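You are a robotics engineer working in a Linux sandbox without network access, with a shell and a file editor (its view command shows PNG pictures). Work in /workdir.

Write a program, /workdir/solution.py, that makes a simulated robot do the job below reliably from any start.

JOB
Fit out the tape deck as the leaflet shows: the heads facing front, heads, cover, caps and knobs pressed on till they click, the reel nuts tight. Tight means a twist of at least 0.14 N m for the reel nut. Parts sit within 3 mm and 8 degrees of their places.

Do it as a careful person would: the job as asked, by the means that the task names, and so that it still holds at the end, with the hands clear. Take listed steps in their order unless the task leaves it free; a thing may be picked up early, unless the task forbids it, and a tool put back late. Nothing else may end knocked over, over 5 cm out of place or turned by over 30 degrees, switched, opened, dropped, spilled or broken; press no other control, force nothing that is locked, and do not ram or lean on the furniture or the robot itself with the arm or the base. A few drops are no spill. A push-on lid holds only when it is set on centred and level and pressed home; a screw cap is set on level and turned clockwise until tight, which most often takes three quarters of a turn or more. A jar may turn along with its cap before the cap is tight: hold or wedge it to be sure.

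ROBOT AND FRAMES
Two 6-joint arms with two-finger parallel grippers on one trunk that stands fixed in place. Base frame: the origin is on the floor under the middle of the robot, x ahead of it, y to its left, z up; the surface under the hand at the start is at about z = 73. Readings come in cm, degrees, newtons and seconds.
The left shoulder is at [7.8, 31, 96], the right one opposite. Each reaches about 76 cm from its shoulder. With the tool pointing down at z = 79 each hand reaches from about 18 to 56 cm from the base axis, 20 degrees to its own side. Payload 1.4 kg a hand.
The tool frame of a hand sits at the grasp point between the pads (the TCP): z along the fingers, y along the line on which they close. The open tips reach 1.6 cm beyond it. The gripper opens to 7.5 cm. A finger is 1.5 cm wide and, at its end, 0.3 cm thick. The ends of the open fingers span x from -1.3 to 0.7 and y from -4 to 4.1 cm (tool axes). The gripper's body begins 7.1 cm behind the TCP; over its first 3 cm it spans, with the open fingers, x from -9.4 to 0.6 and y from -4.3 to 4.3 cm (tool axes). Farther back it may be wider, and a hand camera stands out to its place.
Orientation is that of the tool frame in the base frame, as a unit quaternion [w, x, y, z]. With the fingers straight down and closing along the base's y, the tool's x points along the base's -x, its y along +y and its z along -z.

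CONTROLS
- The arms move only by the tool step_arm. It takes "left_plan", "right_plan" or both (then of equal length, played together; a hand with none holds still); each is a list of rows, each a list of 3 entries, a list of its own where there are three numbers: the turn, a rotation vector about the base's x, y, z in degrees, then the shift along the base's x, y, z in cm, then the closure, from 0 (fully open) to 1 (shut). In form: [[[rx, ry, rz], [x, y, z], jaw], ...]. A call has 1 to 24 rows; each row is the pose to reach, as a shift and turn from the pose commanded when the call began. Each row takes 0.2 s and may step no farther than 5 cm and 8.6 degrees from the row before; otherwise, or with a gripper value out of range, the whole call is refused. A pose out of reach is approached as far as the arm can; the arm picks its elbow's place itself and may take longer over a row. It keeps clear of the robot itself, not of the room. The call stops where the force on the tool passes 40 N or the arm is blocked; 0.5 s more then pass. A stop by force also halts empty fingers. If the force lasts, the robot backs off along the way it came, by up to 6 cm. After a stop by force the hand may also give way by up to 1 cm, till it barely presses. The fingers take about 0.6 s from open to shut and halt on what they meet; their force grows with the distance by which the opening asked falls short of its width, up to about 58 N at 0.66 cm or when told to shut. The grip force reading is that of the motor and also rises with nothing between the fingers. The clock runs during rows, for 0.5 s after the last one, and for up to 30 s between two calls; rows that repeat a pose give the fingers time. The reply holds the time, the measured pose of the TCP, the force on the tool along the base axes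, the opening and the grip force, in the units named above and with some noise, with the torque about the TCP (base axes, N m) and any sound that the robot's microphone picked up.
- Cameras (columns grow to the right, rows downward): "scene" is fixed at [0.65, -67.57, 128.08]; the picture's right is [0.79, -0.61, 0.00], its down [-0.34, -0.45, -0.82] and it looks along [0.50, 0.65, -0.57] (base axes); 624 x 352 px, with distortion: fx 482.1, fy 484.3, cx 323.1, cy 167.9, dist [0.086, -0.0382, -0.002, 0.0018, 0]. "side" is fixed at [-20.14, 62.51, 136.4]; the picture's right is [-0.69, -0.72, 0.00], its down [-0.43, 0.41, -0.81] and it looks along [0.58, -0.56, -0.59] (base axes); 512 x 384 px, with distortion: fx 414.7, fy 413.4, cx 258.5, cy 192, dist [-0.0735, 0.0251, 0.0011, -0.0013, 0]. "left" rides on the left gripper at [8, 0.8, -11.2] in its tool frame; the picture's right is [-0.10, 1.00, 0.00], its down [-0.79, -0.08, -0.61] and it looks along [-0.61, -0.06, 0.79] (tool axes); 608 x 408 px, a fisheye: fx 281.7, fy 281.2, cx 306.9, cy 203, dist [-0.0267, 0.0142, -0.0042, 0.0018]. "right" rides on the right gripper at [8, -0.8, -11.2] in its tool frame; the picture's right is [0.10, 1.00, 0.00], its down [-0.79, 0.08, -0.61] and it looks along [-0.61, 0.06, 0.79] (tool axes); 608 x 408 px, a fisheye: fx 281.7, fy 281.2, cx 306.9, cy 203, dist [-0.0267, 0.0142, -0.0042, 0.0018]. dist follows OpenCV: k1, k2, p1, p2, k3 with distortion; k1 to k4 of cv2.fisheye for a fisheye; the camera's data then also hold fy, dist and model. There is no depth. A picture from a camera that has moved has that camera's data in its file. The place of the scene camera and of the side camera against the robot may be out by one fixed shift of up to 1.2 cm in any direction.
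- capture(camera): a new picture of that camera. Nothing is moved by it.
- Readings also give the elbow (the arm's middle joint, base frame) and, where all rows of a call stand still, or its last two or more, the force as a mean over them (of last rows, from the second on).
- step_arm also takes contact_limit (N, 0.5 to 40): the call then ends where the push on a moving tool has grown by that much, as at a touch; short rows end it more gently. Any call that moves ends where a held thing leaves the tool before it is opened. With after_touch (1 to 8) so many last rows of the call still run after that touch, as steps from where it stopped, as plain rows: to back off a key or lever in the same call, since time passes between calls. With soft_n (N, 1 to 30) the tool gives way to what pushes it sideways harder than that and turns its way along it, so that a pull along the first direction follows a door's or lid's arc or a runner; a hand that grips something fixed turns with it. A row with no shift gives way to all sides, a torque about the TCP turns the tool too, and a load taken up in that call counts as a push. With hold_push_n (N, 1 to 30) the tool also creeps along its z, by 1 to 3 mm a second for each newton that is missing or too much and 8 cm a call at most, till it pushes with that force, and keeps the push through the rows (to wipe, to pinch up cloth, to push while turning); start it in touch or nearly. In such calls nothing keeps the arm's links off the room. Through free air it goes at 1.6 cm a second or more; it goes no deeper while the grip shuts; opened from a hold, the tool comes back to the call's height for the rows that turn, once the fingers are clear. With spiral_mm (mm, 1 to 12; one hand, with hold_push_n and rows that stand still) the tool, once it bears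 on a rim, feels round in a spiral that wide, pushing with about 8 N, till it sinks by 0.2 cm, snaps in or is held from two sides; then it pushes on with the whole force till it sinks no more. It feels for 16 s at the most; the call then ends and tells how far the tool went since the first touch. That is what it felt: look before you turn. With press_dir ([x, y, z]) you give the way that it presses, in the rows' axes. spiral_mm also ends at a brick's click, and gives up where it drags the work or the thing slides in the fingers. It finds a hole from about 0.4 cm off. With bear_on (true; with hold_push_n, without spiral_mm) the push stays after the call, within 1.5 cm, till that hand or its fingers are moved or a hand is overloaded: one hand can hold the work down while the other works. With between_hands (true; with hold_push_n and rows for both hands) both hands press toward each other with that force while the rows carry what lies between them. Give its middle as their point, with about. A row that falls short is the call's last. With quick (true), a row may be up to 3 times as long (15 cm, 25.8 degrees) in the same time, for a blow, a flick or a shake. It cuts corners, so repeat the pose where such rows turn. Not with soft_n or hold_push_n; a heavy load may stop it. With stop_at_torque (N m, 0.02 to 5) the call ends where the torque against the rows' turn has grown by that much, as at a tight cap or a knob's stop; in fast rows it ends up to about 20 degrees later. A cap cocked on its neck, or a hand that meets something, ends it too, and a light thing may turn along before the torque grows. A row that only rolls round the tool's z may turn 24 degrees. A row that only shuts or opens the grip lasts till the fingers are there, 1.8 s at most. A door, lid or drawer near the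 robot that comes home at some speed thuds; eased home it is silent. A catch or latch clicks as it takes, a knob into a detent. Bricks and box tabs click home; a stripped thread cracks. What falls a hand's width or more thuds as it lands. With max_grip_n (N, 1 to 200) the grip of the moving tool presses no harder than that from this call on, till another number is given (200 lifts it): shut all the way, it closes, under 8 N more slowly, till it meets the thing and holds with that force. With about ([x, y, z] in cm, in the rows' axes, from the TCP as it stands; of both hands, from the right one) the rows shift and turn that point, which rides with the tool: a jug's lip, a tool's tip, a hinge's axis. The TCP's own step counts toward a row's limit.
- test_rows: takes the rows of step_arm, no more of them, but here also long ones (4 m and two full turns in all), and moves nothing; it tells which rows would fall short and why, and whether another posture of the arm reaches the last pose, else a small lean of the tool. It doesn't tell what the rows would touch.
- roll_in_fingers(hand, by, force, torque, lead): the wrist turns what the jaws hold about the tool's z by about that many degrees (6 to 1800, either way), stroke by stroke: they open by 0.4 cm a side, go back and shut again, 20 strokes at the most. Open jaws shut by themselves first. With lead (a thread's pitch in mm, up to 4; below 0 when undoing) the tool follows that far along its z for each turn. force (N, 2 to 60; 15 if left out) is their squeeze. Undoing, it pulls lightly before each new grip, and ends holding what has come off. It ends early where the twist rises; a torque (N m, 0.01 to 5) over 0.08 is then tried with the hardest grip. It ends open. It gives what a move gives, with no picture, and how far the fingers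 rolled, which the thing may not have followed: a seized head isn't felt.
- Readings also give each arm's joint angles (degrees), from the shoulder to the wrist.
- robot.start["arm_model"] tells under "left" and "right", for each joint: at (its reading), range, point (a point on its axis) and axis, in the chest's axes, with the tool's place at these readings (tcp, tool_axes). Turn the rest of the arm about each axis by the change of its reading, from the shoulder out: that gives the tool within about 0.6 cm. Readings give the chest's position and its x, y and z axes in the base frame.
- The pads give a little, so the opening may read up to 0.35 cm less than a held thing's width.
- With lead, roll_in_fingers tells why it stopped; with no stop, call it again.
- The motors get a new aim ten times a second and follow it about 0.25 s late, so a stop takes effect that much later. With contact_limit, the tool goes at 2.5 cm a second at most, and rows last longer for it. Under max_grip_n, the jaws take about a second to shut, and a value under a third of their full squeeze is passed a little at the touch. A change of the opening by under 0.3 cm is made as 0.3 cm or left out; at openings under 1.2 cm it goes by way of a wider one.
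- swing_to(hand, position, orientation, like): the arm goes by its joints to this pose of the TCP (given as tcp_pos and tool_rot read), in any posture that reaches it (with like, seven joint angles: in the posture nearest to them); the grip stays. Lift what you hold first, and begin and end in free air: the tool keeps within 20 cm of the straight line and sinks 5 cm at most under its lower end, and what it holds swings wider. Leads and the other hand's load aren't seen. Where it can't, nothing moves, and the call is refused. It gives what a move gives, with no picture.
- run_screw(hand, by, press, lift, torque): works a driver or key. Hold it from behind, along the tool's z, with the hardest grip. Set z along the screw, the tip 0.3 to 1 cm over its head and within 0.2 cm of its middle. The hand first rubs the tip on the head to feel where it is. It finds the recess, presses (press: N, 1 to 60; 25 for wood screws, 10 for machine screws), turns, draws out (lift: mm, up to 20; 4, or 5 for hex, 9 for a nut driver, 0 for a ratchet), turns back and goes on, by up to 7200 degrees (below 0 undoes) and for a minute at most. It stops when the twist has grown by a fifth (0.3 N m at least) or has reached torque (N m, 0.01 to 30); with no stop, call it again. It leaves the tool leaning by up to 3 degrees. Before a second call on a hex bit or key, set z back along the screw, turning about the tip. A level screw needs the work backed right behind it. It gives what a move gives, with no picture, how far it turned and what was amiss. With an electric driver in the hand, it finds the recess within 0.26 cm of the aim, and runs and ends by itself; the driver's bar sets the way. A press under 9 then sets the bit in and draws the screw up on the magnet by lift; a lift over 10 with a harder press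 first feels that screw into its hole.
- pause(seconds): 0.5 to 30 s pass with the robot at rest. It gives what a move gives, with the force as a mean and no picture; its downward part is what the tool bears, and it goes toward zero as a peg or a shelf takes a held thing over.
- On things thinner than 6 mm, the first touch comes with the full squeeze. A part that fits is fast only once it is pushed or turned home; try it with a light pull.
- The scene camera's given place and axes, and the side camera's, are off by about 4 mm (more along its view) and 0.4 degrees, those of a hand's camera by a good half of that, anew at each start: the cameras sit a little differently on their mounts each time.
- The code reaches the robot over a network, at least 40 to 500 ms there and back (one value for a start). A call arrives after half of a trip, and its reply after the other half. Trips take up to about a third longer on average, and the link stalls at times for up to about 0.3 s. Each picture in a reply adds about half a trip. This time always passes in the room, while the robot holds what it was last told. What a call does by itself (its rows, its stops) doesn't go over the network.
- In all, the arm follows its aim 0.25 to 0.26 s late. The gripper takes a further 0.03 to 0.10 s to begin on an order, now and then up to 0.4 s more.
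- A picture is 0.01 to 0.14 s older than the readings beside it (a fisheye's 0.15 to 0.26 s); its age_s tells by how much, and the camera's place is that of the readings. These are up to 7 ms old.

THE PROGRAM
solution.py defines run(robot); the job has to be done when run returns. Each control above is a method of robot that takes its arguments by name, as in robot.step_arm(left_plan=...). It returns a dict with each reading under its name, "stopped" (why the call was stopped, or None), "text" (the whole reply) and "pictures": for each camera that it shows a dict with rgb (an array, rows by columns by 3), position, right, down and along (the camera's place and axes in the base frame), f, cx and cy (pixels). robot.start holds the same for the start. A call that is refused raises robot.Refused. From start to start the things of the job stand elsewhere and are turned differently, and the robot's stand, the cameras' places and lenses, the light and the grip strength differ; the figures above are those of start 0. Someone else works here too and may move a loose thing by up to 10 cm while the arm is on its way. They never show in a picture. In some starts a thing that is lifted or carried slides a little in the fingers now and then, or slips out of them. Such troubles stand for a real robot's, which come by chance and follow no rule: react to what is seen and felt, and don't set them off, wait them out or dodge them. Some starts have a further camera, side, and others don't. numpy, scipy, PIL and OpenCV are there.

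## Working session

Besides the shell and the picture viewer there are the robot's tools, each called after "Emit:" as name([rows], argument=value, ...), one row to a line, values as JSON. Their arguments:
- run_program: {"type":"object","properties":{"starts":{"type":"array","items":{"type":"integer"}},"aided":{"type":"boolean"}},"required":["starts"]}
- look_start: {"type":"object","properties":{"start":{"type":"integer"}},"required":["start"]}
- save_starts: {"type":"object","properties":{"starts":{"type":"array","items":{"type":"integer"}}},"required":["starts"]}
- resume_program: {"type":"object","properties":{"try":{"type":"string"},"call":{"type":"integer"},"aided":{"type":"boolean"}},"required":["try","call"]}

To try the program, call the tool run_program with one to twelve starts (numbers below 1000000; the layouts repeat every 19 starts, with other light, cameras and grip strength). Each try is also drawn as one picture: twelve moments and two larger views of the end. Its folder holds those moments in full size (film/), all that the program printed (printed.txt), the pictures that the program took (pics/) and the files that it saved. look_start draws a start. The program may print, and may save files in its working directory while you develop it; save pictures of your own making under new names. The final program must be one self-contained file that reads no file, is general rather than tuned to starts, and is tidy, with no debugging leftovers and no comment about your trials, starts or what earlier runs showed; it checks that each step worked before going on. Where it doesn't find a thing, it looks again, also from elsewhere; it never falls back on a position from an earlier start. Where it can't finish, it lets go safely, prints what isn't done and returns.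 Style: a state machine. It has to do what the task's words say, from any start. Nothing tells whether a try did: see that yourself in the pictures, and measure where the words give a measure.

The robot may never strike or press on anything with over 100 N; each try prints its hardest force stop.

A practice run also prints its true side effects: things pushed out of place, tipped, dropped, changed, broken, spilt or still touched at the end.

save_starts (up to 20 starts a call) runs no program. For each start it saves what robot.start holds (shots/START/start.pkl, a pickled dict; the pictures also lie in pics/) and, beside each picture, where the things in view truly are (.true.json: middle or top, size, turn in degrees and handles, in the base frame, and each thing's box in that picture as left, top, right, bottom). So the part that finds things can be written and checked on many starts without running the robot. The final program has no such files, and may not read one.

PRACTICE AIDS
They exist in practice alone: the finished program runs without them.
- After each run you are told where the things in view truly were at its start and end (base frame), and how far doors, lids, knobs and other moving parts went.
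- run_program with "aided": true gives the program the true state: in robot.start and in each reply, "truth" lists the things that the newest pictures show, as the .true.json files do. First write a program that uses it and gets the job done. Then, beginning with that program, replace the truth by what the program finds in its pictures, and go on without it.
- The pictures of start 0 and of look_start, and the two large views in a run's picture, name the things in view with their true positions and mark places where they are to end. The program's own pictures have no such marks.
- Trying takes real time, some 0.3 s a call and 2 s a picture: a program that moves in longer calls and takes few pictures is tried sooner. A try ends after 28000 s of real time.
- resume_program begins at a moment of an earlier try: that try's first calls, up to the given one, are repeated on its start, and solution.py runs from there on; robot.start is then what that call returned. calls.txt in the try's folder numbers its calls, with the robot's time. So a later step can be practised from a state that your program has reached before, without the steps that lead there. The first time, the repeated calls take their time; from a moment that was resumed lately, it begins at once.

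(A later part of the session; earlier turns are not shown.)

```bash
cd /workdir; sed -n 1,330p src/j_*.py
```

```text
# ---------------------------------------------------------------------------------------------- the job

CLUTTER = Thing('clutter', Shape(blocks=[(*TABLE_X, *TABLE_Y, 0, 4.5)], step=50), np.eye(4))
SURVEY_PLACES = [(8, -17), (26, -11), (42, -11), (41, 5), (25, 6)]  # for the right half of the table
BEARING_POSES = [((34, 14, 103), -15, 5), ((38, 8, 104), -20, 5), ((31, 20, 100), -25, 5), ((42, 14, 102), -10, 0)]  # for the left arm
THREAD_START, PITCH = 0.78, 0.125  # of a reel nut, above its seat
TIGHTENING_TORQUE = 0.25  # N m
MOST_STATES, MOST_SETBACKS = 600, 9


class Trouble(Exception):
    """A step went wrong."""


class Slipped(Trouble):
    """The part has left the fingers."""


class State(enum.Enum):
    """Each state is a method of Job, which returns the next."""
    ORIENT = 'orient'
    FIND = 'find'
    CHOOSE = 'choose'
    PLAN = 'plan'
    PICK = 'pick'
    PUT_DOWN = 'put_down'
    ENTER = 'enter'
    PRESS = 'press'
    RELEASE = 'release'
    CHECK = 'check'
    PUSH_HOME = 'push_home'
    SPIN = 'spin'
    TIGHTEN = 'tighten'
    RECOVER = 'recover'
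    FINISH = 'finish'


def is_low(arm, tool, place):
    """Whether the hand's own camera would see a place at too flat an angle to tell how far off it is."""
    return angle_between(apply(tool, arm.calibration.mount[:3, 3]) - place, EZ) > 69


class Job:
    def __init__(self, robot):
        self.robot, self.bench = robot, Bench()
        self.bench.arms = [Arm(robot, side, self.bench) for side in ('left', 'right')]
        self.steps, self.seated = leaflet(), []
        self.hints, self.searches, self.full_reel = [], 0, None
        self.seat = self.part = self.leg = self.watcher = self.trouble = None
        self.grip = None  # the pose of the held part in the tool's frame
        self.shunned, self.setbacks, self.pushes = [], 0, 0
        self.state = State.ORIENT

    def run(self):
        for _ in range(MOST_STATES):
            note('==', self.state.name, self.seat and self.seat.name, 't', max(a.reply['time'] for a in self.bench.arms))  # dev
            if self.state is State.FINISH:
                break
            try:
                self.state = getattr(self, self.state.value)()
            except (Trouble, self.robot.Refused) as trouble:
                note('!! TROUBLE', repr(trouble))  # dev
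                self.trouble, self.state = trouble, State.RECOVER
                self.setbacks += 1
                if self.setbacks > MOST_SETBACKS:
                    break
        self.finish()

    # ------------------------------------------------------------------------------------------ moving and looking

    @property
    def arm(self):
        return self.leg.arm

    def loose(self, kind):
        return [p for p in self.bench.parts if p.kind is kind and p not in self.seated]

    def others(self):
        return [t for t in self.bench.things if t is not self.part]

    def held(self):
        return [] if self.grip is None else [Thing(self.part.name, self.part.shape, self.arm.tool @ self.grip)]

    def travel(self, arm, tool):
        """Takes an arm to a pose through free air, with the other one parked unless it holds the part."""
        for other in self.bench.arms:
            if other is not arm and not (self.grip is not None and other is self.arm):
                self.park(other)
        self.swing(arm, tool)

    def swing(self, arm, tool):
        loaded = self.grip is not None and arm is self.arm
        if not loaded and arm.opening > (1 - arm.closure) * FULL_OPENING + 1:
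            arm.play([np.zeros(6)])
        way = way_to(arm, tool, Thing('load', self.part.shape, self.grip) if loaded else None)
        if way is None:
            raise Trouble(f'the {arm.side} arm has no clear way')
        arm.parked = False
        arrived = arm.swing(way)
        note('   swing', arm.side, len(way), arrived, arm.reply['stopped'], apply(arm.tool, TIP) - apply(tool, TIP))  # dev
        if loaded:
            self.feel_grip()
        if not arrived and arm.miss(tool, TIP) > 1.5:
            raise Trouble(f'the {arm.side} arm was stopped on its way')

    def park(self, arm):
        if not arm.parked:
            self.swing(arm, arm.calibration.base() @ pose((27, 38 * arm.hand_side, 97), hand_axes(0, 0)))
            arm.parked = True
        if arm is self.watcher:
            self.watcher = None

    def shift(self, arm, way, **options):
        tool = arm.tool
        return arm.move(*[pose(step) @ tool for step in way], **options)

    def view_of(self, place, distance, unlike=()):
        """A list with a view of a place by the nearer of the arms that can get one; empty if neither can."""
        for arm in sorted(self.bench.arms, key=lambda a: length(a.foot - place) + 8 * a.parked):
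            tool = viewpoint(arm, place, distance, [view.eye for view in unlike])
            if tool is not None:
                arm.set_opening(FULL_OPENING)
                self.travel(arm, tool)
                return [arm.look()]
        return []

    def two_views(self, place, distance):
        views = self.view_of(place, distance)
        return views + self.view_of(place, distance, views)

    def feel_grip(self):
        if self.arm.opening < self.leg.grasp.width - 0.7:
            raise Slipped(f'the {self.part.name} slipped out of the fingers')

    def lose(self, part, place):
        """Forgets where a part is, and notes where to look for it first."""
        stand = stand_under(part)
        self.bench.parts = [t for t in self.bench.parts if t is not part and not (stand and t.shape is stand.shape and overlap(t, stand) > 0.3)]
        self.hints.append(np.r_[np.clip(place[:2], (-44, -15), (44, 14)), floor_heights(place, self.bench.deck) + 1])

    # ------------------------------------------------------------------------------------------ finding

    def orient(self):
        """Each arm finds the deck, and so itself."""
        for arm in self.bench.arms:
            arm.calibration.restart(np.eye(4))
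            arm.move(pose((27, 38 * arm.hand_side, 97), hand_axes(0, 0)))
            arm.parked = True
        for arm in self.bench.arms:
            for place, direction, tilt in BEARING_POSES:
                arm.calibration.restart(np.eye(4))
                arm.move(pose(np.multiply(place, (1, arm.hand_side, 1)), hand_axes(direction * arm.hand_side, tilt)))
                if arm.find_bearings():
                    break
            else:
                print('The tape deck was not found.')
                return State.FINISH
            arm.look()
            if arm is self.bench.arms[0]:
                arm.move(arm.calibration.base() @ pose((27, 38 * arm.hand_side, 97), hand_axes(0, 0)))
            else:
                arm.parked = False
        return State.FIND

    def missing(self):
        return [kind for kind in KINDS if kind is not HOLDERS and lacking(kind, self.bench.parts) > 0]

    def find(self):
        """Looks for the parts that aren't known: where they were lost, then all over the table, then again from elsewhere."""
        self.bench.unseen, views, self.searches = [CLUTTER], [], self.searches + 1
        while self.hints:
            views += self.two_views(self.hints.pop(), 25)
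        self.identify(views)
        for again in range(2):
            for side in (1, -1):
                if self.missing():
                    places = [np.array([side * x, y, 1.0]) for x, y in SURVEY_PLACES] + [np.array([side * 8, 0, 6.0])] * bool(self.leg)
                    views += [v for place in places for v in self.view_of(place, 24, views if again else ())]
                    self.identify(views if self.leg or side < 0 else [])
        return State.CHOOSE

    def identify(self, views):
        """Finds the missing parts in some views, with a closer look at those that don't show plainly."""
        if not views:
            return
        survey = Survey(views, self.bench.things)
        doubtful = [part for kinds in LOOK_ALIKES for part in survey.find(kinds)]
        note('   found', [(p.name, p.centre, p.sight, round(angle_between(p.pose[:3, 2], EZ))) for p in survey.things if p not in self.bench.things and p.sight])  # dev
        note('   doubtful', [(p.name, p.centre, p.sight, round(angle_between(p.pose[:3, 2], EZ))) for p in doubtful])  # dev
        self.bench.parts, self.bench.unseen, unsure = survey.things[1:], [], []
        for part in surest(doubtful):
            outdone = sum(p.kind is part.kind and p.sight > part.sight + 0.12 for p in unsure) >= lacking(part.kind, self.bench.parts)
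            if part.kind is not HOLDERS and not outdone and not clashes(part, self.bench.things) and sum(p.kind is part.kind for p in unsure) < 3:
                close = self.two_views(part.centre, 17)
                views += close
                alike = next(kinds for kinds in LOOK_ALIKES if part.kind in kinds)
                part = surest(fit_at(kind, part.centre, close, self.bench.things) for kind in alike)[0]
                note('   closer', part.name, part.sight, part.centre, angle_between(part.pose[:3, 2], EZ))  # dev
                unsure += [] if self.admit(part, part.kind.plain) else [part]
        for part in surest(unsure + [p for p in doubtful if p.kind is HOLDERS]):
            self.admit(part, 0.72 * part.kind.plain)
        if len(self.loose(REELS)) == 2 and self.full_reel not in self.bench.parts:
            note('   tape', [(r.centre, tape_on(r, views)) for r in self.loose(REELS)])  # dev
            self.full_reel = max(self.loose(REELS), key=lambda reel: tape_on(reel, views))

    def admit(self, part, least_sight):
        """Takes a part as known if it shows well enough and there is room for it."""
        admitted = part.sight > least_sight and lacking(part.kind, self.bench.parts) > 0 and not clashes(part, self.bench.things)
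        self.bench.parts += filter(None, (part, stand_under(part))) if admitted else []
        return admitted

    def choose(self):
        """Takes the next seat in the leaflet's order, and the part for it."""
        open_seats = next(filter(None, ([seat for seat in step if not seat.done] for step in self.steps)), None)
        if not open_seats:
            return State.FINISH
        # A head that has fallen over needs the hand to lie low beside its slot, so it goes in before its neighbours.
        seat = min(open_seats, key=lambda s: not (s.kind in HEADS and any(p.pose[2, 2] < 0.9 for p in self.loose(s.kind))))
        if seat is not self.seat:
            self.seat, self.shunned, self.setbacks, self.pushes = seat, [], 0, 0
        seats, parts = [s for s in open_seats if s.kind is seat.kind], self.loose(seat.kind)
        if len(parts) < len(seats):
            raise Trouble(f'the {seat.kind.name} was not found')
        order = min(itertools.permutations(parts), key=lambda o: sum(length(p.centre - s.pose(self.bench)[:3, 3]) ** 2 for p, s in zip(o, seats)))
        self.part = self.full_reel if len(seats) == 2 and self.full_reel in parts else order[seats.index(seat)]
        return State.PLAN

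    def plan(self):
        legs = plan(self.bench, self.part, site_of(self.part), self.seat.site(self.bench), self.shunned)
        if not legs:
            self.lose(self.part, self.part.centre)
            raise Trouble(f'no way was found to take the {self.part.name}')
        self.leg = legs[0]
        return State.PICK

    # ------------------------------------------------------------------------------------------ taking and putting down

    def confirm(self, views):
        """Updates the part's pose from views, and tells whether it and the parts around are still there."""
        at, seen = track(self.part, views, self.others())
        note('   track', at[:3, 3] - self.part.pose[:3, 3], np.degrees(difference(at, self.part.pose)[3:]), seen)  # dev
        gone = [p for p in self.bench.parts if p.kind not in (None, HOLDERS) and p not in self.seated and p is not self.part
                and self.searches < 8 and views and views[0].placed and is_gone(p, views[0], self.bench.things)]
        if seen < 0.5 * self.part.kind.plain:
            gone.append(self.part)
        else:
            self.part.pose = at
        for part in gone:
            note('   GONE', part.name, part.centre)  # dev
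            self.lose(part, part.centre)
        return not gone

    def pick(self):
        arm, part, stop, grasp = self.arm, self.part, self.leg.start, self.leg.grasp
        planned, above = part.pose, pose(stop.empty_way[-1]) @ stop.tool
        low = is_low(arm, above, part.centre) or part.kind is REELS
        if low and not self.confirm(self.view_of(part.centre, 20 + part.shape.radius)):
            return State.FIND
        arm.set_opening(stop.opening)
        self.travel(arm, part.pose @ inverse(planned) @ above)
        view = arm.look()
        if not low and not self.confirm([view]):
            return State.FIND
        motion = part.pose @ inverse(planned)
        if length(difference(part.pose, planned) * (1, 1, 1, 3, 3, 3)) > 0.5:
            return State.PLAN
        tool, at = motion @ stop.tool, motion @ stop.pose
        way = [pose(step) @ tool for step in [*stop.empty_way[-2::-1], 0.45 * stop.empty_way[0]]]
        arm.move(*way, pace=0.5)
        arm.settle(way[-1], 0.2, 1)
        arm.move(tool, pace=0.25)
        note('   down', apply(arm.tool, TIP) - apply(tool, TIP), arm.felt('ft_force'), arm.reply['stopped'])  # dev
        if arm.miss(tool, TIP) < 0.6:
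            arm.settle(tool, 0.15, 2)
        if arm.miss(tool, TIP) < 0.4:
            grip = inverse(arm.tool) @ at
            arm.open_to(0, max_grip_n=10 if part.kind is REELS else self.squeeze())
            note('   shut', arm.opening, grasp.width, apply(arm.tool, TIP) - apply(tool, TIP))  # dev
            if -0.45 < arm.opening - grasp.width < 0.2:
                return self.lift(grip)
        self.shunned.append(stop.tool)
        arm.open_to(stop.opening)
        self.shift(arm, stop.empty_way, pace=0.5)
        self.lose(part, part.centre)
        raise Trouble(f'the fingers did not get hold of the {part.name}')

    def squeeze(self):
        return 200 if self.part.shape in (HEAD, REEL) else 40 if self.seat.clicks else 25

    def lift(self, grip):
        """Takes the part up, with its pose in the fingers as they have centred and squared it."""
        arm, part, nominal = self.arm, self.part, inverse(self.leg.grasp.tool)
        grip = moved(grip, spin=rotation_vector(align(grip[:3, :3] @ self.leg.grasp.tool[:3, 1], EY)), about=apply(grip, part.shape.centre))
        self.grip = pose(EY * (apply(nominal, part.shape.centre) - apply(grip, part.shape.centre))) @ grip
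        self.bench.parts.remove(part)
        if part.kind is not REELS:
            self.fit_grip(arm.picture(), 0.15, 0.03)
        self.shift(arm, self.leg.start.loaded_way, pace=0.4, max_grip_n=self.squeeze())
        self.feel_grip()
        return State.ENTER if self.leg.end.site.seat else State.PUT_DOWN

    def fit_grip(self, view, level, upright, slide=0.0):
        """Fits the part's pose in the fingers to the hand's own view, given how far it may be off level, upright and sliding down."""
        shape, own, down = self.part.shape, view.in_hand(), unit(-view.tool[2, :3] * (1, 0, 1))
        ahead, things = cross(EY, down), [Thing(t.name, t.shape, inverse(view.tool) @ t.pose) for t in self.others()]
        shifts = grid(spread(-level, level, 0.05), spread(0, slide, 0.05)).reshape(-1, 2) @ (ahead, down)
        scores = support(shape, self.grip, [own], things, shifts, 0.7) - 0.05 * length(shifts)
        grip = pose(shifts[np.argmax(scores)] @ down * down) @ self.grip
        leaning = self.leg.start.pose[2, :3].max() < 0.995
        grip = refine(shape, pose(shifts[np.argmax(scores)]) @ self.grip, [own], freedom_of([level * ahead, upright * down, 0.02 * EY], [(3 if leaning else 1) * EY]),
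                      things, expected=grip)
        note('   grip', (grip[:3, 3] - self.grip[:3, 3]) @ np.array([ahead, EY, down]).T, np.degrees(difference(grip, self.grip)[4]), support(shape, grip, [own], things))  # dev
        self.grip = grip

    def holding_at(self, at):
        """The tool's pose that has the held part at a pose; with a reel, the hand keeps the axes that were planned."""
        tool = at @ inverse(self.grip)
        if self.part.kind is REELS or not np.isfinite(strain(self.arm, tool)[0]):
            axes = (at @ self.leg.grasp.tool)[:3, :3]
            return pose(apply(at, self.nose) - axes @ apply(self.grip, self.nose), axes)
        return tool

    def let_go(self, stop):
        arm = self.arm
        self.part.pose, self.grip = arm.tool @ self.grip, None
        self.bench.parts.append(self.part)
        arm.open_to(stop.opening)
        self.shift(arm, stop.empty_way, pace=0.4)
```

```bash
cd /workdir; sed -n 331,640p src/j_*.py
```

```text
    def put_down(self, stop=None):
        """Sets the part down to take it anew."""
        arm, stop = self.arm, stop or self.leg.end
        self.travel(arm, self.holding_at(pose(stop.loaded_way[-1]) @ stop.pose))
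        self.fit_grip(arm.look(self.held()), 0.04, 0.08, 1.0)
        arm.move(self.holding_at(pose(0.3 * stop.loaded_way[0]) @ stop.pose), pace=0.5)
        arm.move(self.holding_at(pose(-0.12 * EZ) @ stop.pose), pace=0.2)
        self.feel_grip()
        self.let_go(stop)
        self.part.pose = stop.pose
        return State.PLAN if self.confirm(self.views_from_above(self.part.centre)) else State.FIND

    def views_from_above(self, place):
        return self.view_of(place, 18 + self.part.shape.radius) if is_low(self.arm, self.arm.tool, place) else [self.arm.look()]

    # ------------------------------------------------------------------------------------------ fitting

    @property
    def nose(self):
        """The point of the part that goes first onto its post or into its slot."""
        return self.part.shape.low[2] * EZ

    def goal(self, height, offset=(0, 0, 0), lean=(0, 0, 0)):
        """The tool's pose with the part's nose so high over its seat, shifted and leaning (degrees) in the deck's axes."""
        seat = self.seat.pose(self.bench)
        at = pose(apply(seat, self.nose) - self.leg.end.pose[:3, :3] @ self.nose, self.leg.end.pose[:3, :3] if self.part.kind.round else seat[:3, :3])
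        return self.holding_at(moved(at, seat[:3, :3] @ offset + height * EZ, seat[:3, :3] @ np.radians(lean), apply(seat, self.nose)))

    def over_seat(self):
        """Where the held part's nose is from its seated place, in the deck's axes."""
        return apply(inverse(self.seat.pose(self.bench)) @ self.arm.tool @ self.grip, self.nose) - self.nose

    def post_watcher(self):
        """Brings the other hand's camera to where it sees the held part from above."""
        other = next(arm for arm in self.bench.arms if arm is not self.arm)
        place = apply(self.arm.tool @ self.grip, self.part.shape.high[2] * EZ) + 0.1 * EZ
        tool = viewpoint(other, place, 19 + 0.5 * self.part.shape.radius, screens=[Thing('hand', hand_at(self.arm.opening, True), self.arm.tool)])
        if tool is not None:
            other.set_opening(FULL_OPENING)
            self.travel(other, tool)
            self.watcher = other

    def sight_held(self, resting=False):
        """Learns from a picture where the held part is. If it rests on top of its post or slot, its height is known."""
        arm, shape = self.arm, self.part.shape
        hand = [Thing('hand', hand_at(arm.opening, True), arm.tool)] * bool(self.watcher)
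        view = (self.watcher or arm).look(self.held() + hand, loaded=resting and not self.watcher)
        if not self.watcher and not resting:
            return self.fit_grip(view, 0.04, 0.08, 1.0)
        if view.placed:
            tool, things = arm.tool if self.watcher else view.tool, self.others() + hand
            at = believed = tool @ self.grip
            if resting:
                at = pose(EZ * (apply(self.seat.pose(self.bench), self.nose)[2] + self.seat.entry - apply(at, self.nose)[2])) @ at
            shifts = grid(*[spread(-0.6, 0.6, 0.06)] * 2, (0,)).reshape(-1, 3)
            best = shifts[np.argmax(support(shape, at, [view], things, shifts, 1.0) - 0.1 * length(shifts))]
            freedom = freedom_of(np.diag([0.2, 0.2, 0.02 if resting else 0.15]), np.diag([1.5, 1.5, 0.0 if self.part.kind.round else 0.5]))
            at = refine(shape, pose(best) @ at, [view], freedom, things, expected=at)
            note('   held', resting, apply(at, self.nose) - apply(believed, self.nose), np.degrees(difference(at, believed)[3:]), support(shape, at, [view], things))  # dev
            if support(shape, at, [view], things)[0] > 0.15:
                self.grip = inverse(tool) @ (at if not (resting and self.watcher) else pose(EZ * (believed[2, 3] - at[2, 3])) @ at)
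        return None

    def enter(self):
        """Gets the part onto its post or into its slot, looking where it has come to rest after each miss."""
        arm, seat = self.arm, self.seat
        self.travel(arm, self.goal(seat.entry + 1.2))
        arm.sounds = ''
        for attempt in range(10):
            if not self.watcher and (attempt == 3 or attempt == 0 and is_low(arm, arm.tool, seat.pose(self.bench)[:3, 3])):
                self.post_watcher()
            self.sight_held()
            around = 0.11 * (attempt > 3) * turn(EZ, 140 * attempt) @ EX
            entered = self.sweep(around, attempt) if self.part.shape is HEAD else self.peck(around)
            self.feel_grip()
            if entered:
                return State.PRESS
            self.sight_held(resting=True)
            arm.move(self.goal(seat.entry + 1.0), steady=True)
        self.shunned.append(self.leg.end.tool)
        raise Trouble(f'the {self.part.name} would not go into its place')

    def peck(self, offset):
        """Lowers the part onto its post, and tells whether it went on."""
        arm, entry = self.arm, self.seat.entry
        holes = apply(self.grip, [self.nose + x * EX for x in ((-6, 6) if self.part.kind is COVERS else (0,))])
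        arm.move(self.goal(entry + 0.7, offset), pace=0.4)
        for height in (0.4, 0.3, 0.25, 0.25):
            arm.move(self.goal(entry + height, offset))
            note('   hover', self.over_seat(), np.degrees(difference(arm.tool, self.goal(0))[3:]))  # dev
            if length((apply(arm.tool, holes) - apply(self.goal(0, offset), holes))[:, :2]).max() < 0.07:
                break
        arm.move(self.goal(entry - 0.8, offset), pace=0.15)
        note('   peck', self.over_seat(), entry, arm.felt('ft_force'), arm.sounds)  # dev
        return self.over_seat()[2] < entry - 0.4

    def sweep(self, offset, attempt):
        """Draws a head's blade, one corner down, over its slot till that corner is caught, then rights it and presses.

        It tells whether the blade went in.
        """
        arm, entry = self.arm, self.seat.entry
        pointing = self.leg.end.tool[:3, 2] @ self.bench.deck.pose[:3, :3]
        x, y = np.where(abs(pointing[:2]) > 0.1, -np.sign(pointing[:2]), (-1) ** attempt)
        way, lean = np.array([x, y, 0]), np.array([-7 * y, 3.5 * x, 0])
        start = self.goal(entry + 0.4, offset - 0.28 * way, lean)
        arm.move(start, pace=0.5)
        arm.settle(start, 0.1, 2, apply(self.grip, self.nose))
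        note('   start', self.over_seat())  # dev
        arm.move(self.goal(entry - 0.25, offset - 0.28 * way, lean), self.goal(entry - 0.35, offset + 0.55 * way, lean), pace=0.07)
        note('   swept', self.over_seat(), arm.felt('ft_force'))  # dev
        righted = self.goal(entry - 0.3, offset)
        arm.move(self.goal(entry - 0.6, offset + 0.3 * way), self.pressing(righted, 9), pace=0.2, steady=True)
        note('   righted', self.over_seat(), np.degrees(difference(arm.tool, self.goal(0))[3:]), arm.felt('ft_force'), arm.sounds)  # dev
        if 'snap' not in arm.sounds and self.over_seat()[2] > entry - 0.45:
            arm.move(self.pressing(righted, 16), pace=0.15, steady=True)
            note('   pressed', self.over_seat(), np.degrees(difference(arm.tool, self.goal(0))[3:]), arm.felt('ft_force'), arm.sounds)  # dev
        return 'snap' in arm.sounds or self.over_seat()[2] < entry - 0.5

    def pressing(self, tool, force):
        return self.arm.pressing(tool, apply(tool @ self.grip, self.nose), -force * EZ)

    def press(self):
        """Lowers the part to its seat and, if it is one that clicks, presses till it does."""
        arm, seat = self.arm, self.seat
        lowest = THREAD_START - 0.25 if seat.kind is NUTS else self.leg.end.pose[2, 3] - seat.pose(self.bench)[2, 3] if seat.kind is REELS else -0.05
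        if 'snap' not in arm.sounds and self.part.shape is not HEAD:
            arm.move(self.goal(lowest), pace=0.25, steady=True)
            note('   lowered', self.over_seat(), arm.felt('ft_force'), arm.sounds)  # dev
        for force in (14, 22, 30) if seat.clicks else ():
            if 'snap' not in arm.sounds:
                arm.move(self.pressing(self.goal(0), force), pace=0.15, steady=True)
                note('   press', force, self.over_seat(), np.degrees(difference(arm.tool, self.goal(0))[3:]), arm.felt('ft_force'), arm.sounds, arm.reply['stopped'])  # dev
        if seat.clicks and not arm.reply['stopped']:
            arm.move(self.goal(0), pace=0.4, steady=True)
        return State.RELEASE

    def release(self):
        self.let_go(self.leg.end)
        return State.CHECK

    def height_over_seat(self):
        """How high above its seat a picture shows the part, or None if it isn't there."""
        part, seat = self.part, self.seat.pose(self.bench)
        views, things = self.views_from_above(seat[:3, 3]), self.others()
        shifts = np.outer(spread(-0.1, self.seat.entry + 0.2, 0.05), EZ)
        at = pose(shifts[np.argmax(support(part.shape, seat, views, things, shifts, 0.7))]) @ seat
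        part.pose = refine(part.shape, at, views, freedom_of(np.diag([0.02, 0.02, 0.3]), np.diag([1.5, 1.5, 0.0])), things)
        seen = sight(part.kind, part.pose, views, things)
        note('   height', part.pose[:3, 3] - seat[:3, 3], np.degrees(difference(part.pose, seat)[3:]), seen)  # dev
        return part.pose[2, 3] - seat[2, 3] if seen > 0.45 * part.kind.plain else None

    def check(self):
        """Sees whether the part has stayed in its place and is all the way down."""
        height, seat = self.height_over_seat(), self.seat
        if height is None or height > seat.entry - 0.15:
            self.lose(self.part, seat.pose(self.bench)[:3, 3])
            raise Trouble(f'the {self.part.name} has not stayed in its place')
        if seat.kind is NUTS:
            return State.SPIN
        if height > 0.19 or seat.clicks and 'snap' not in self.arm.sounds:
            return State.PUSH_HOME
        return self.accept()

    def accept(self):
        self.part.pose, self.seat.done = self.seat.pose(self.bench), True
        self.seated.append(self.part)
        return State.CHOOSE

    def touch_pose(self, point):
        """A tool pose in which the shut fingers' lowest edge is on a point of the part's top."""
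        choices = list(itertools.product(range(0, 360, 15), range(20, 51, 5)))
        tools = np.array([pose(point + 0.7 * EZ, hand_axes(*choice)) @ pose(-LOWEST_CORNERS[0]) for choice in choices])
        tool = next(easiest(self.arm, tools, [tilt / 40 for _, tilt in choices], 0, 0.6, obstacles(self.arm, self.part)), None)
        if tool is None:
            raise Trouble(f'the top of the {self.part.name} is out of reach')
        return pose(-0.7 * EZ) @ tool

    def push_home(self):
        """Pushes with the shut fingers on a part that is in its place but not all the way down."""
        arm, part = self.arm, self.part
        self.pushes += 1
        if self.pushes > 3:
            print(f'The {self.seat.name} would not go all the way down.')
            return State.FINISH
        beside_post = 0 if self.seat.clicks else min(0.75 * part.shape.high[0], 1.2)
        point = part.pose[:3, 3] + part.shape.high[2] * EZ + beside_post * unit((arm.foot - part.centre) * (1, 1, 0))
        tool, travel = self.touch_pose(point), part.pose[2, 3] - self.seat.pose(self.bench)[2, 3]
        arm.open_to(0, max_grip_n=10)
        self.travel(arm, pose(2 * EZ) @ tool)
        arm.look()
        arm.move(pose(0.4 * EZ) @ tool, pace=0.4)
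        arm.move(pose(-travel * EZ) @ tool, arm.pressing(pose(-travel * EZ) @ tool, point, -(18 + 4 * self.pushes if self.seat.clicks else 6) * EZ), pace=0.15)
        note('   pushed', apply(arm.tool, LOWEST_CORNERS[0]) - point, arm.felt('ft_force'), arm.sounds)  # dev
        arm.move(pose(RISE * EZ) @ tool, pace=0.4, steady=True)
        arm.open_to(FULL_OPENING)
        return State.CHECK

    # ------------------------------------------------------------------------------------------ the nuts

    def nut_height(self):
        height = self.height_over_seat()
        if height is None:
            self.lose(self.part, self.seat.pose(self.bench)[:3, 3])
            raise Trouble('the reel nut has come off its spindle')
        return height

    def spin(self):
        """Runs the nut down its thread with a fingertip that goes round on its top."""
        arm, seat, stalls = self.arm, self.seat.pose(self.bench), 0
        height = self.part.pose[2, 3] - seat[2, 3]
        for _ in range(6):
            top = seat[:3, 3] + (height + NUT.high[2]) * EZ
            tool, turns_left = self.touch_pose(top), min(4, height / PITCH + 1)
            arm.open_to(0, max_grip_n=10)
            self.travel(arm, pose(0.95 * EX + 1.5 * EZ) @ tool)
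            arm.move(pose(0.95 * EX + 0.4 * EZ) @ tool, pace=0.4)
            pressed = arm.pressing(tool, top, -4 * EZ)
            arm.move(pose(0.95 * EX) @ pressed, pace=0.15)
            note('   touch', apply(arm.tool, LOWEST_CORNERS[0]) - top, arm.felt('ft_force'))  # dev
            arm.move(*[pose(1.2 * turn(EZ, -360 * f) @ EX - min(height, PITCH * f) * EZ) @ pressed for f in np.arange(0.1, turns_left, 0.1)], steady=True)
            note('   orbited', turns_left, apply(arm.tool, LOWEST_CORNERS[0]) - top, arm.felt('ft_force'))  # dev
            arm.set_opening(4.5)
            self.shift(arm, [RISE * EZ], pace=0.4)
            before, height = height, self.nut_height()
            stalls += before - height < 0.08
            if height < 0.06 or stalls > (height > 0.15):
                break
        return State.TIGHTEN

    def stroke(self):
        """Tool poses along the longest clockwise turn that the hand can make about the nut."""
        arm, axis = self.arm, self.seat.pose(self.bench)[:3, 3]
        middle, things = np.r_[axis[:2], self.part.pose[2, 3] + 1.1], obstacles(arm, self.part)
        directions, arcs = heading(axis - arm.foot) + np.arange(98, -99, -7), []
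        for tilt in range(0, 51, 10):
            tools = np.array([pose(middle, hand_axes(d, tilt)) @ pose(-np.array(BITES[tilt > 20][0])) for d in directions])
            fine = [cost < 1.8 and clearance(arm_balls(arm, q, 4.2), things) > 0.3 for cost, q in zip(strain(arm, tools), arm.calibration.joints(tools)[0])]
            arcs += [[tools[k] for k in run] for ok, run in itertools.groupby(range(len(tools)), fine.__getitem__) if ok]
        arc = max(arcs, key=lambda tools: min(len(tools), 15), default=[])
        if len(arc) < 4:
            raise Trouble('the reel nut cannot be turned')
        return arc[max(0, (len(arc) - 15) // 2):][:15]

    def tighten(self):
        """Turns the nut with the fingers, stroke by stroke, till it is down and has twice stopped the hand."""
        arm, stops = self.arm, 0
        for _ in range(50):
            arc = self.stroke()
            arm.set_opening(4.4)
            self.travel(arm, pose(2 * EZ) @ arc[0])
            arm.move(arc[0], pace=0.3)
            arm.settle(arc[0], 0.15, 2)
            arm.open_to(0, max_grip_n=20)
            note('   gripped', arm.opening, arm.felt('wrist_torque'))  # dev
            gripped = 2.4 < arm.opening < 3.2
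            if gripped:
                start = arm.tool  # dev
                arm.move(*[pose(-PITCH * k * 7 / 360 * EZ) @ tool for k, tool in enumerate(arc)][1:], pace=0.6, stop_at_torque=TIGHTENING_TORQUE)
                note('   turned', np.degrees(difference(arm.tool, start)[5]), len(arc) * 7 - 7, arm.opening, arm.felt('wrist_torque'), arm.reply['stopped'], arm.sounds)  # dev
            stopped = gripped and 'torque' in (arm.reply['stopped'] or '')
            arm.open_to(4.4)
            self.shift(arm, [2.5 * EZ], pace=0.5)
            stops = stops + 1 if self.nut_height() < 0.15 and stopped else 0
            if stops == 2:
                return self.accept()
        print(f'The {self.seat.name} would not get tight.')
        return State.FINISH

    # ------------------------------------------------------------------------------------------ setbacks and the end

    def recover(self):
        """Gets the hand clear, puts back what it holds, and starts the seat over."""
        if self.grip is not None:
            self.shift(self.arm, [2 * EZ], pace=0.4)
            if isinstance(self.trouble, Slipped):
                self.lose(self.part, (self.arm.tool @ self.grip)[:3, 3])
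                self.grip = None
            else:
                return self.put_down(self.leg.start)
        for arm in self.bench.arms:
            if not arm.parked:
                self.shift(arm, [2 * EZ], pace=0.5)
        return State.FIND

    def finish(self):
        """Lets go, takes the hands clear and tells what isn't done."""
        actions = [lambda: self.grip is not None and self.put_down(self.leg.start)]
        actions += [functools.partial(self.park, arm) for arm in self.bench.arms if self.bench.deck]
        for action in actions:
            try:
                action()
            except (Trouble, self.robot.Refused) as trouble:
                self.trouble = trouble
        undone = [seat.name for step in self.steps for seat in step if not seat.done]
        if undone:
            print(f'Not done: {", ".join(undone)}.', f'The last trouble: {self.trouble}.' if self.trouble else '')
        else:
            print('The tape deck is fitted out.')


def run(robot):
    Job(robot).run()
```

```bash
cd /workdir; cat dev/t_parts.py dev/f8.py dev/dv.py dev/runner.py dev/ed.py dev/lg.sh; ls runs | tail -20
```

```text
from dv import *
import pickle,glob,time
cv2.setNumThreads(1)
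def old_views(n):
    S=pickle.load(open('/workdir/dev/surveys.pkl','rb'))[n]; st,log=pickle.load(open(glob.glob(f'/workdir/runs/00[67]_start{n}/log.pkl')[0],'rb')); out=[]
    def toolp(o,side): q=o[side+'_tool_rot']; return pose(o[side+'_tcp_pos'],Rotation.from_quat(q[1:]+q[:1]).as_matrix())
    for side in ('left','right'):
        seq=[(st,st['pictures'][side])]+[(o,c['pictures'][side]) for s,o,c in log if s==side]
        for s,cam,tool in S['views']:
            if s==side: o,p=min(seq,key=lambda x:np.linalg.norm(difference(S['base'][side]@toolp(x[0],side),tool)*LEVERS)); out.append(View(p,cam,tool,hand_at(7.5)))
    deck=Thing('deck',DECK,S['deck'])
    for v in out: balance(v,[deck])
    return out,deck
def run_views(run):
    """the views of the first survey of a run, placed anew"""
    job=job_at(run,9); r=job.robot; out=[]; nt=m.note; m.note=lambda *a:None; sl=time.sleep; time.sleep=lambda t:0
    stop=min(int(l.split()[0]) for l in open(f'/workdir/runs/{run}/log.txt') if ' found ' in l); b=job.bench
    for n in range(10,stop+1):
        if r.c[n][0]=='capture':
            _,arm,v=view_at(run,n,job); c=arm.calibration; f=locate_surely(v,c.doubt(arm.reading),b.things,b.deck.pose,b.deck_doubt)
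            if f.sound(): v.camera,v.tool=f.camera,f.camera@inverse(c.mount); b.deck.pose=f.deck; c.learn(arm.reading,f.camera,f.information); balance(v,b.things); out.append(v)
    m.note=nt; time.sleep=sl; return out,b.deck
def desc(P): return ' '.join('%s(%.0f,%.0f)%.2f%s'%(p.name[:6],*p.centre[:2],p.sight,'' if p.pose[2,2]>.99 else '/%.0f'%angle_between(p.pose[:3,2],EZ)) for p in P)
if __name__=='__main__':
  for a in sys.argv[1:]:
    views,deck=old_views(int(a)) if a.isdigit() else run_views(a); t0=time.time(); S=Survey(views,[deck]); d=[p for k in LOOK_ALIKES for p in S.find(k)]
    print(a,len(views),'%.0fs'%(time.time()-t0),desc([p for p in S.things if p.sight and (p.sight<1.25 or p.kind in HEADS)]),'\n   lacking',[k.name for k in KINDS if lacking(k,S.things)],desc(d),flush=True)
from t_parts import *
ims=[]
for a in sys.argv[1:]:
    views,deck=old_views(int(a)) if a.isdigit() else run_views(a); S=Survey(views,[deck]); [S.find(k) for k in LOOK_ALIKES[:-2]]
    P=S.likely_places(HEADS[0]); c=np.array([-22.2,-10.9,1.9]); print(a,len(P),[(k,p.round(1)) for k,p in enumerate(P) if length((p-c)[:2])<3.5])
    t=fit_at(HEADS[0],c,views,S.things); print(desc([t]),[ (v.eye.round(0)) for v in best_views(c,1,views,S.things)])
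    ims+=[crop(v,c,5,250,gain=1.5) for v in (best_views(c,1,views,S.things)*3)[:3]]
mont(ims,3,1,'/workdir/v/a.png')
"""helpers to look into a recorded run"""
import sys; sys.path.insert(0,'/workdir/dev')
import runner,lib,cv2,numpy as np
from mont import mont
m=runner.module(lambda *a:print(*map(runner.fmt,a))); globals().update({k:v for k,v in vars(m).items() if not k.startswith('__')})
class Replay:
    class Refused(Exception): pass
    def __init__(s,run,n): s.c=lib.calls(run); s.n=n; s.start=lib.unpack(s.c[0][2])
    def __getattr__(s,name):
        def call(**kw):
            s.n+=1; assert s.c[s.n][0]==name,(s.n,name,s.c[s.n][0]); return lib.unpack(s.c[s.n][2])
        return call
def job_at(run,n):
    """the job at the last checkpoint at or before call n, with a replaying robot"""
    k,name,data=[c for c in runner.checkpoints(run) if c[0]<=n][-1]; r=Replay(run,k); job,_=runner.loads(m,data,r); job.state=m.State[name]; return job
def view_at(run,n,job=None):
    """job, arm and the (model-placed) view of capture n"""
    job=job or job_at(run,n-1); r=job.robot; o=r.c[n][2]; side=r.c[n][1]['camera']
    for a in job.bench.arms:
        last=[c[2] for c in r.c[:n] if f'{a.side}_plan' in c[1]]
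        if last: a.note(last[-1])
    arm=[a for a in job.bench.arms if a.side==side][0]; r.n=n-1
    return job,arm,arm.picture()
def img(v): return v.colour[...,::-1].clip(0,255).astype('u1').copy()
def dots(im,px,col,k=2):
    for x,y in px:
        if np.isfinite(x) and abs(x)<2000 and abs(y)<2000: cv2.circle(im,(int(round((x+.5)*k-.5)),int(round((y+.5)*k-.5))),1,col,-1)
def big(v,k=2,gain=1.): return cv2.resize((img(v)*float(gain)).clip(0,255).astype('u1'),None,fx=k,fy=k,interpolation=cv2.INTER_CUBIC)
def crop(v,c,h,n=260,things=(),gain=1.):
    z=unit(c-v.eye); x=unit(cross(z,EZ)); y=cross(z,x); g=np.linspace(-h,h,n)
    im=(sample(v.colour,v.pixels(c+g[None,:,None]*x+g[:,None,None]*y))[...,::-1]*gain).clip(0,255).astype('u1').copy()
    for t in things:
        P=seen_edges(t.shape,t.pose,v,())[:,:3]-v.eye; P=P*(length(c-v.eye)/(P@z))[:,None]
        for a,b in zip(P@x,P@y): cv2.circle(im,(int((a+h)/2/h*(n-1)),int((b+h)/2/h*(n-1))),1,(0,255,0),-1)
    return im
class Halt(Exception): pass
def upto(run,n):
    """replays the job up to just before call n"""
    job=job_at(run,n-1); r=job.robot; real=Replay.__getattr__
    def ga(s,name):
        f=real(s,name)
        def g(**kw):
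            if s.n==n-1: raise Halt
            return f(**kw)
        return g
    Replay.__getattr__=ga; nt=m.note; m.note=lambda *a:None
    try:
        while True: job.state=getattr(job,job.state.value)()
    except Halt: pass
    Replay.__getattr__=real; m.note=nt; return job
"""dev runner: loads src/* as module sol, logs notes, checkpoints the job at each state"""
import sys,os,types,pickle,time,traceback,io,glob,shutil
sys.path.insert(0,'/workdir/dev')
import lib
def module(note=None):
    m=types.ModuleType('sol'); sys.modules['sol']=m
    if note: m.note=note
    lib.load(m.__dict__); m.np.set_printoptions(suppress=True,precision=2,linewidth=250,legacy='1.25')
    return m
def constants(m):
    c={k:v for k,v in vars(m).items() if isinstance(v,(m.Kind,m.Body,m.Thing))}
    c.update({f'HEADS{k}':h for k,h in enumerate(m.HEADS)}); return c
def dumps(m,job,extra):
    ids={id(v):k for k,v in constants(m).items()}; ids[id(job.robot)]='robot'
    f=io.BytesIO(); p=pickle.Pickler(f); p.persistent_id=lambda o:ids.get(id(o)); p.dump((job,extra)); return f.getvalue()
def loads(m,data,robot):
    c=constants(m); c['robot']=robot
    u=pickle.Unpickler(io.BytesIO(data)); u.persistent_load=c.__getitem__; return u.load()
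def checkpoints(run):
    out=[]
    with open(f'/workdir/runs/{run}/states.pkl','rb') as f:
        while True:
            try: out.append(pickle.load(f))
            except (EOFError,pickle.UnpicklingError): return out
def fmt(a):
    import numpy as np
    if isinstance(a,(float,np.floating)): return '%.2f'%a
    if isinstance(a,(list,tuple)): return '('+' '.join(map(fmt,a))+')'
    if isinstance(a,np.ndarray) and a.ndim==1: return '['+' '.join(('%.2f'%x).replace('0.','.',1) if abs(x)<1 and a.dtype.kind=='f' else '%.1f'%x if a.dtype.kind=='f' else str(x) for x in a)+']'
    return str(a)
def main(robot,steps=None,seconds=3600,resume=None,patch=None):
    lib.watchdog(seconds); robot=lib.Recorder(robot); log=open('log.txt','w'); T0=time.time(); C0=time.process_time()
    def note(*a): print('%4d'%robot.n,*map(fmt,a),file=log,flush=True)
    m=module(note); states=open('states.pkl','wb')
    open('source.py','w').write(''.join(open(f).read() for f in sorted(glob.glob('/workdir/src/[a-z]_*.py'))))
    if patch: patch(m)
    if resume:
        n,name,data=[c for c in checkpoints(resume[0]) if c[0]==resume[1]][resume[2] if len(resume)>2 else -1]
        job,_=loads(m,data,robot); job.state=m.State[name]; robot.n=n
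    else:
        job=m.Job(robot)
        if steps is not None: job.steps=steps(job.steps)
    for s in m.State:
        def wrap(f,s=s):
            def g(self,*a):
                if not a: pickle.dump((robot.n,s.name,dumps(m,self,None)),states); states.flush()
                return f(self,*a)
            return g
        setattr(m.Job,s.value,wrap(getattr(m.Job,s.value)))
    try: job.run()
    except Exception: traceback.print_exc(file=sys.stdout); traceback.print_exc(file=log)
    print('real %.0f cpu %.0f calls %d'%(time.time()-T0,time.process_time()-C0,robot.n))
def number(): return int(os.getcwd().split('start')[-1].split('_')[0])
import glob
def rep(key,old,new,count=1):
    p=glob.glob(f'/workdir/src/{key}_*.py')[0]; s=open(p).read()
    assert s.count(old)>=1,('NOT FOUND',old[:80]); assert count!=1 or s.count(old)==1,('AMBIGUOUS',old[:80])
    open(p,'w').write(s.replace(old,new))
def between(key,start,end,new):
    """replaces from start up to (not including) end"""
    p=glob.glob(f'/workdir/src/{key}_*.py')[0]; s=open(p).read(); assert s.count(start)==1,('START',s.count(start),start); a=s.index(start); b=s.index(end,a+1) if end else len(s)
    open(p,'w').write(s[:a]+new+s[b:])
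#!/bin/bash
# lg.sh run [from] [to] : compact log
awk -v a=${2:-0} -v b=${3:-99999} '$1>=a && $1<=b' /workdir/runs/$1/log.txt | grep -v -E " swing [a-z]+ [0-9] True None| look [a-z]+ True|== (CHOOSE|PLAN|PRESS|RELEASE|CHECK|ENTER)" | sed 's/  */ /g' | cut -c1-${W:-230}
009_start38
010_start0
011_start0
011_start19
011_start38
011_start57
012_start0
012_start19
012_start57
012_start76
013_start101
013_start105
013_start95
013_start96
fake0
fake0.out
fake1
fake1.out
fake7
fake7.out
```

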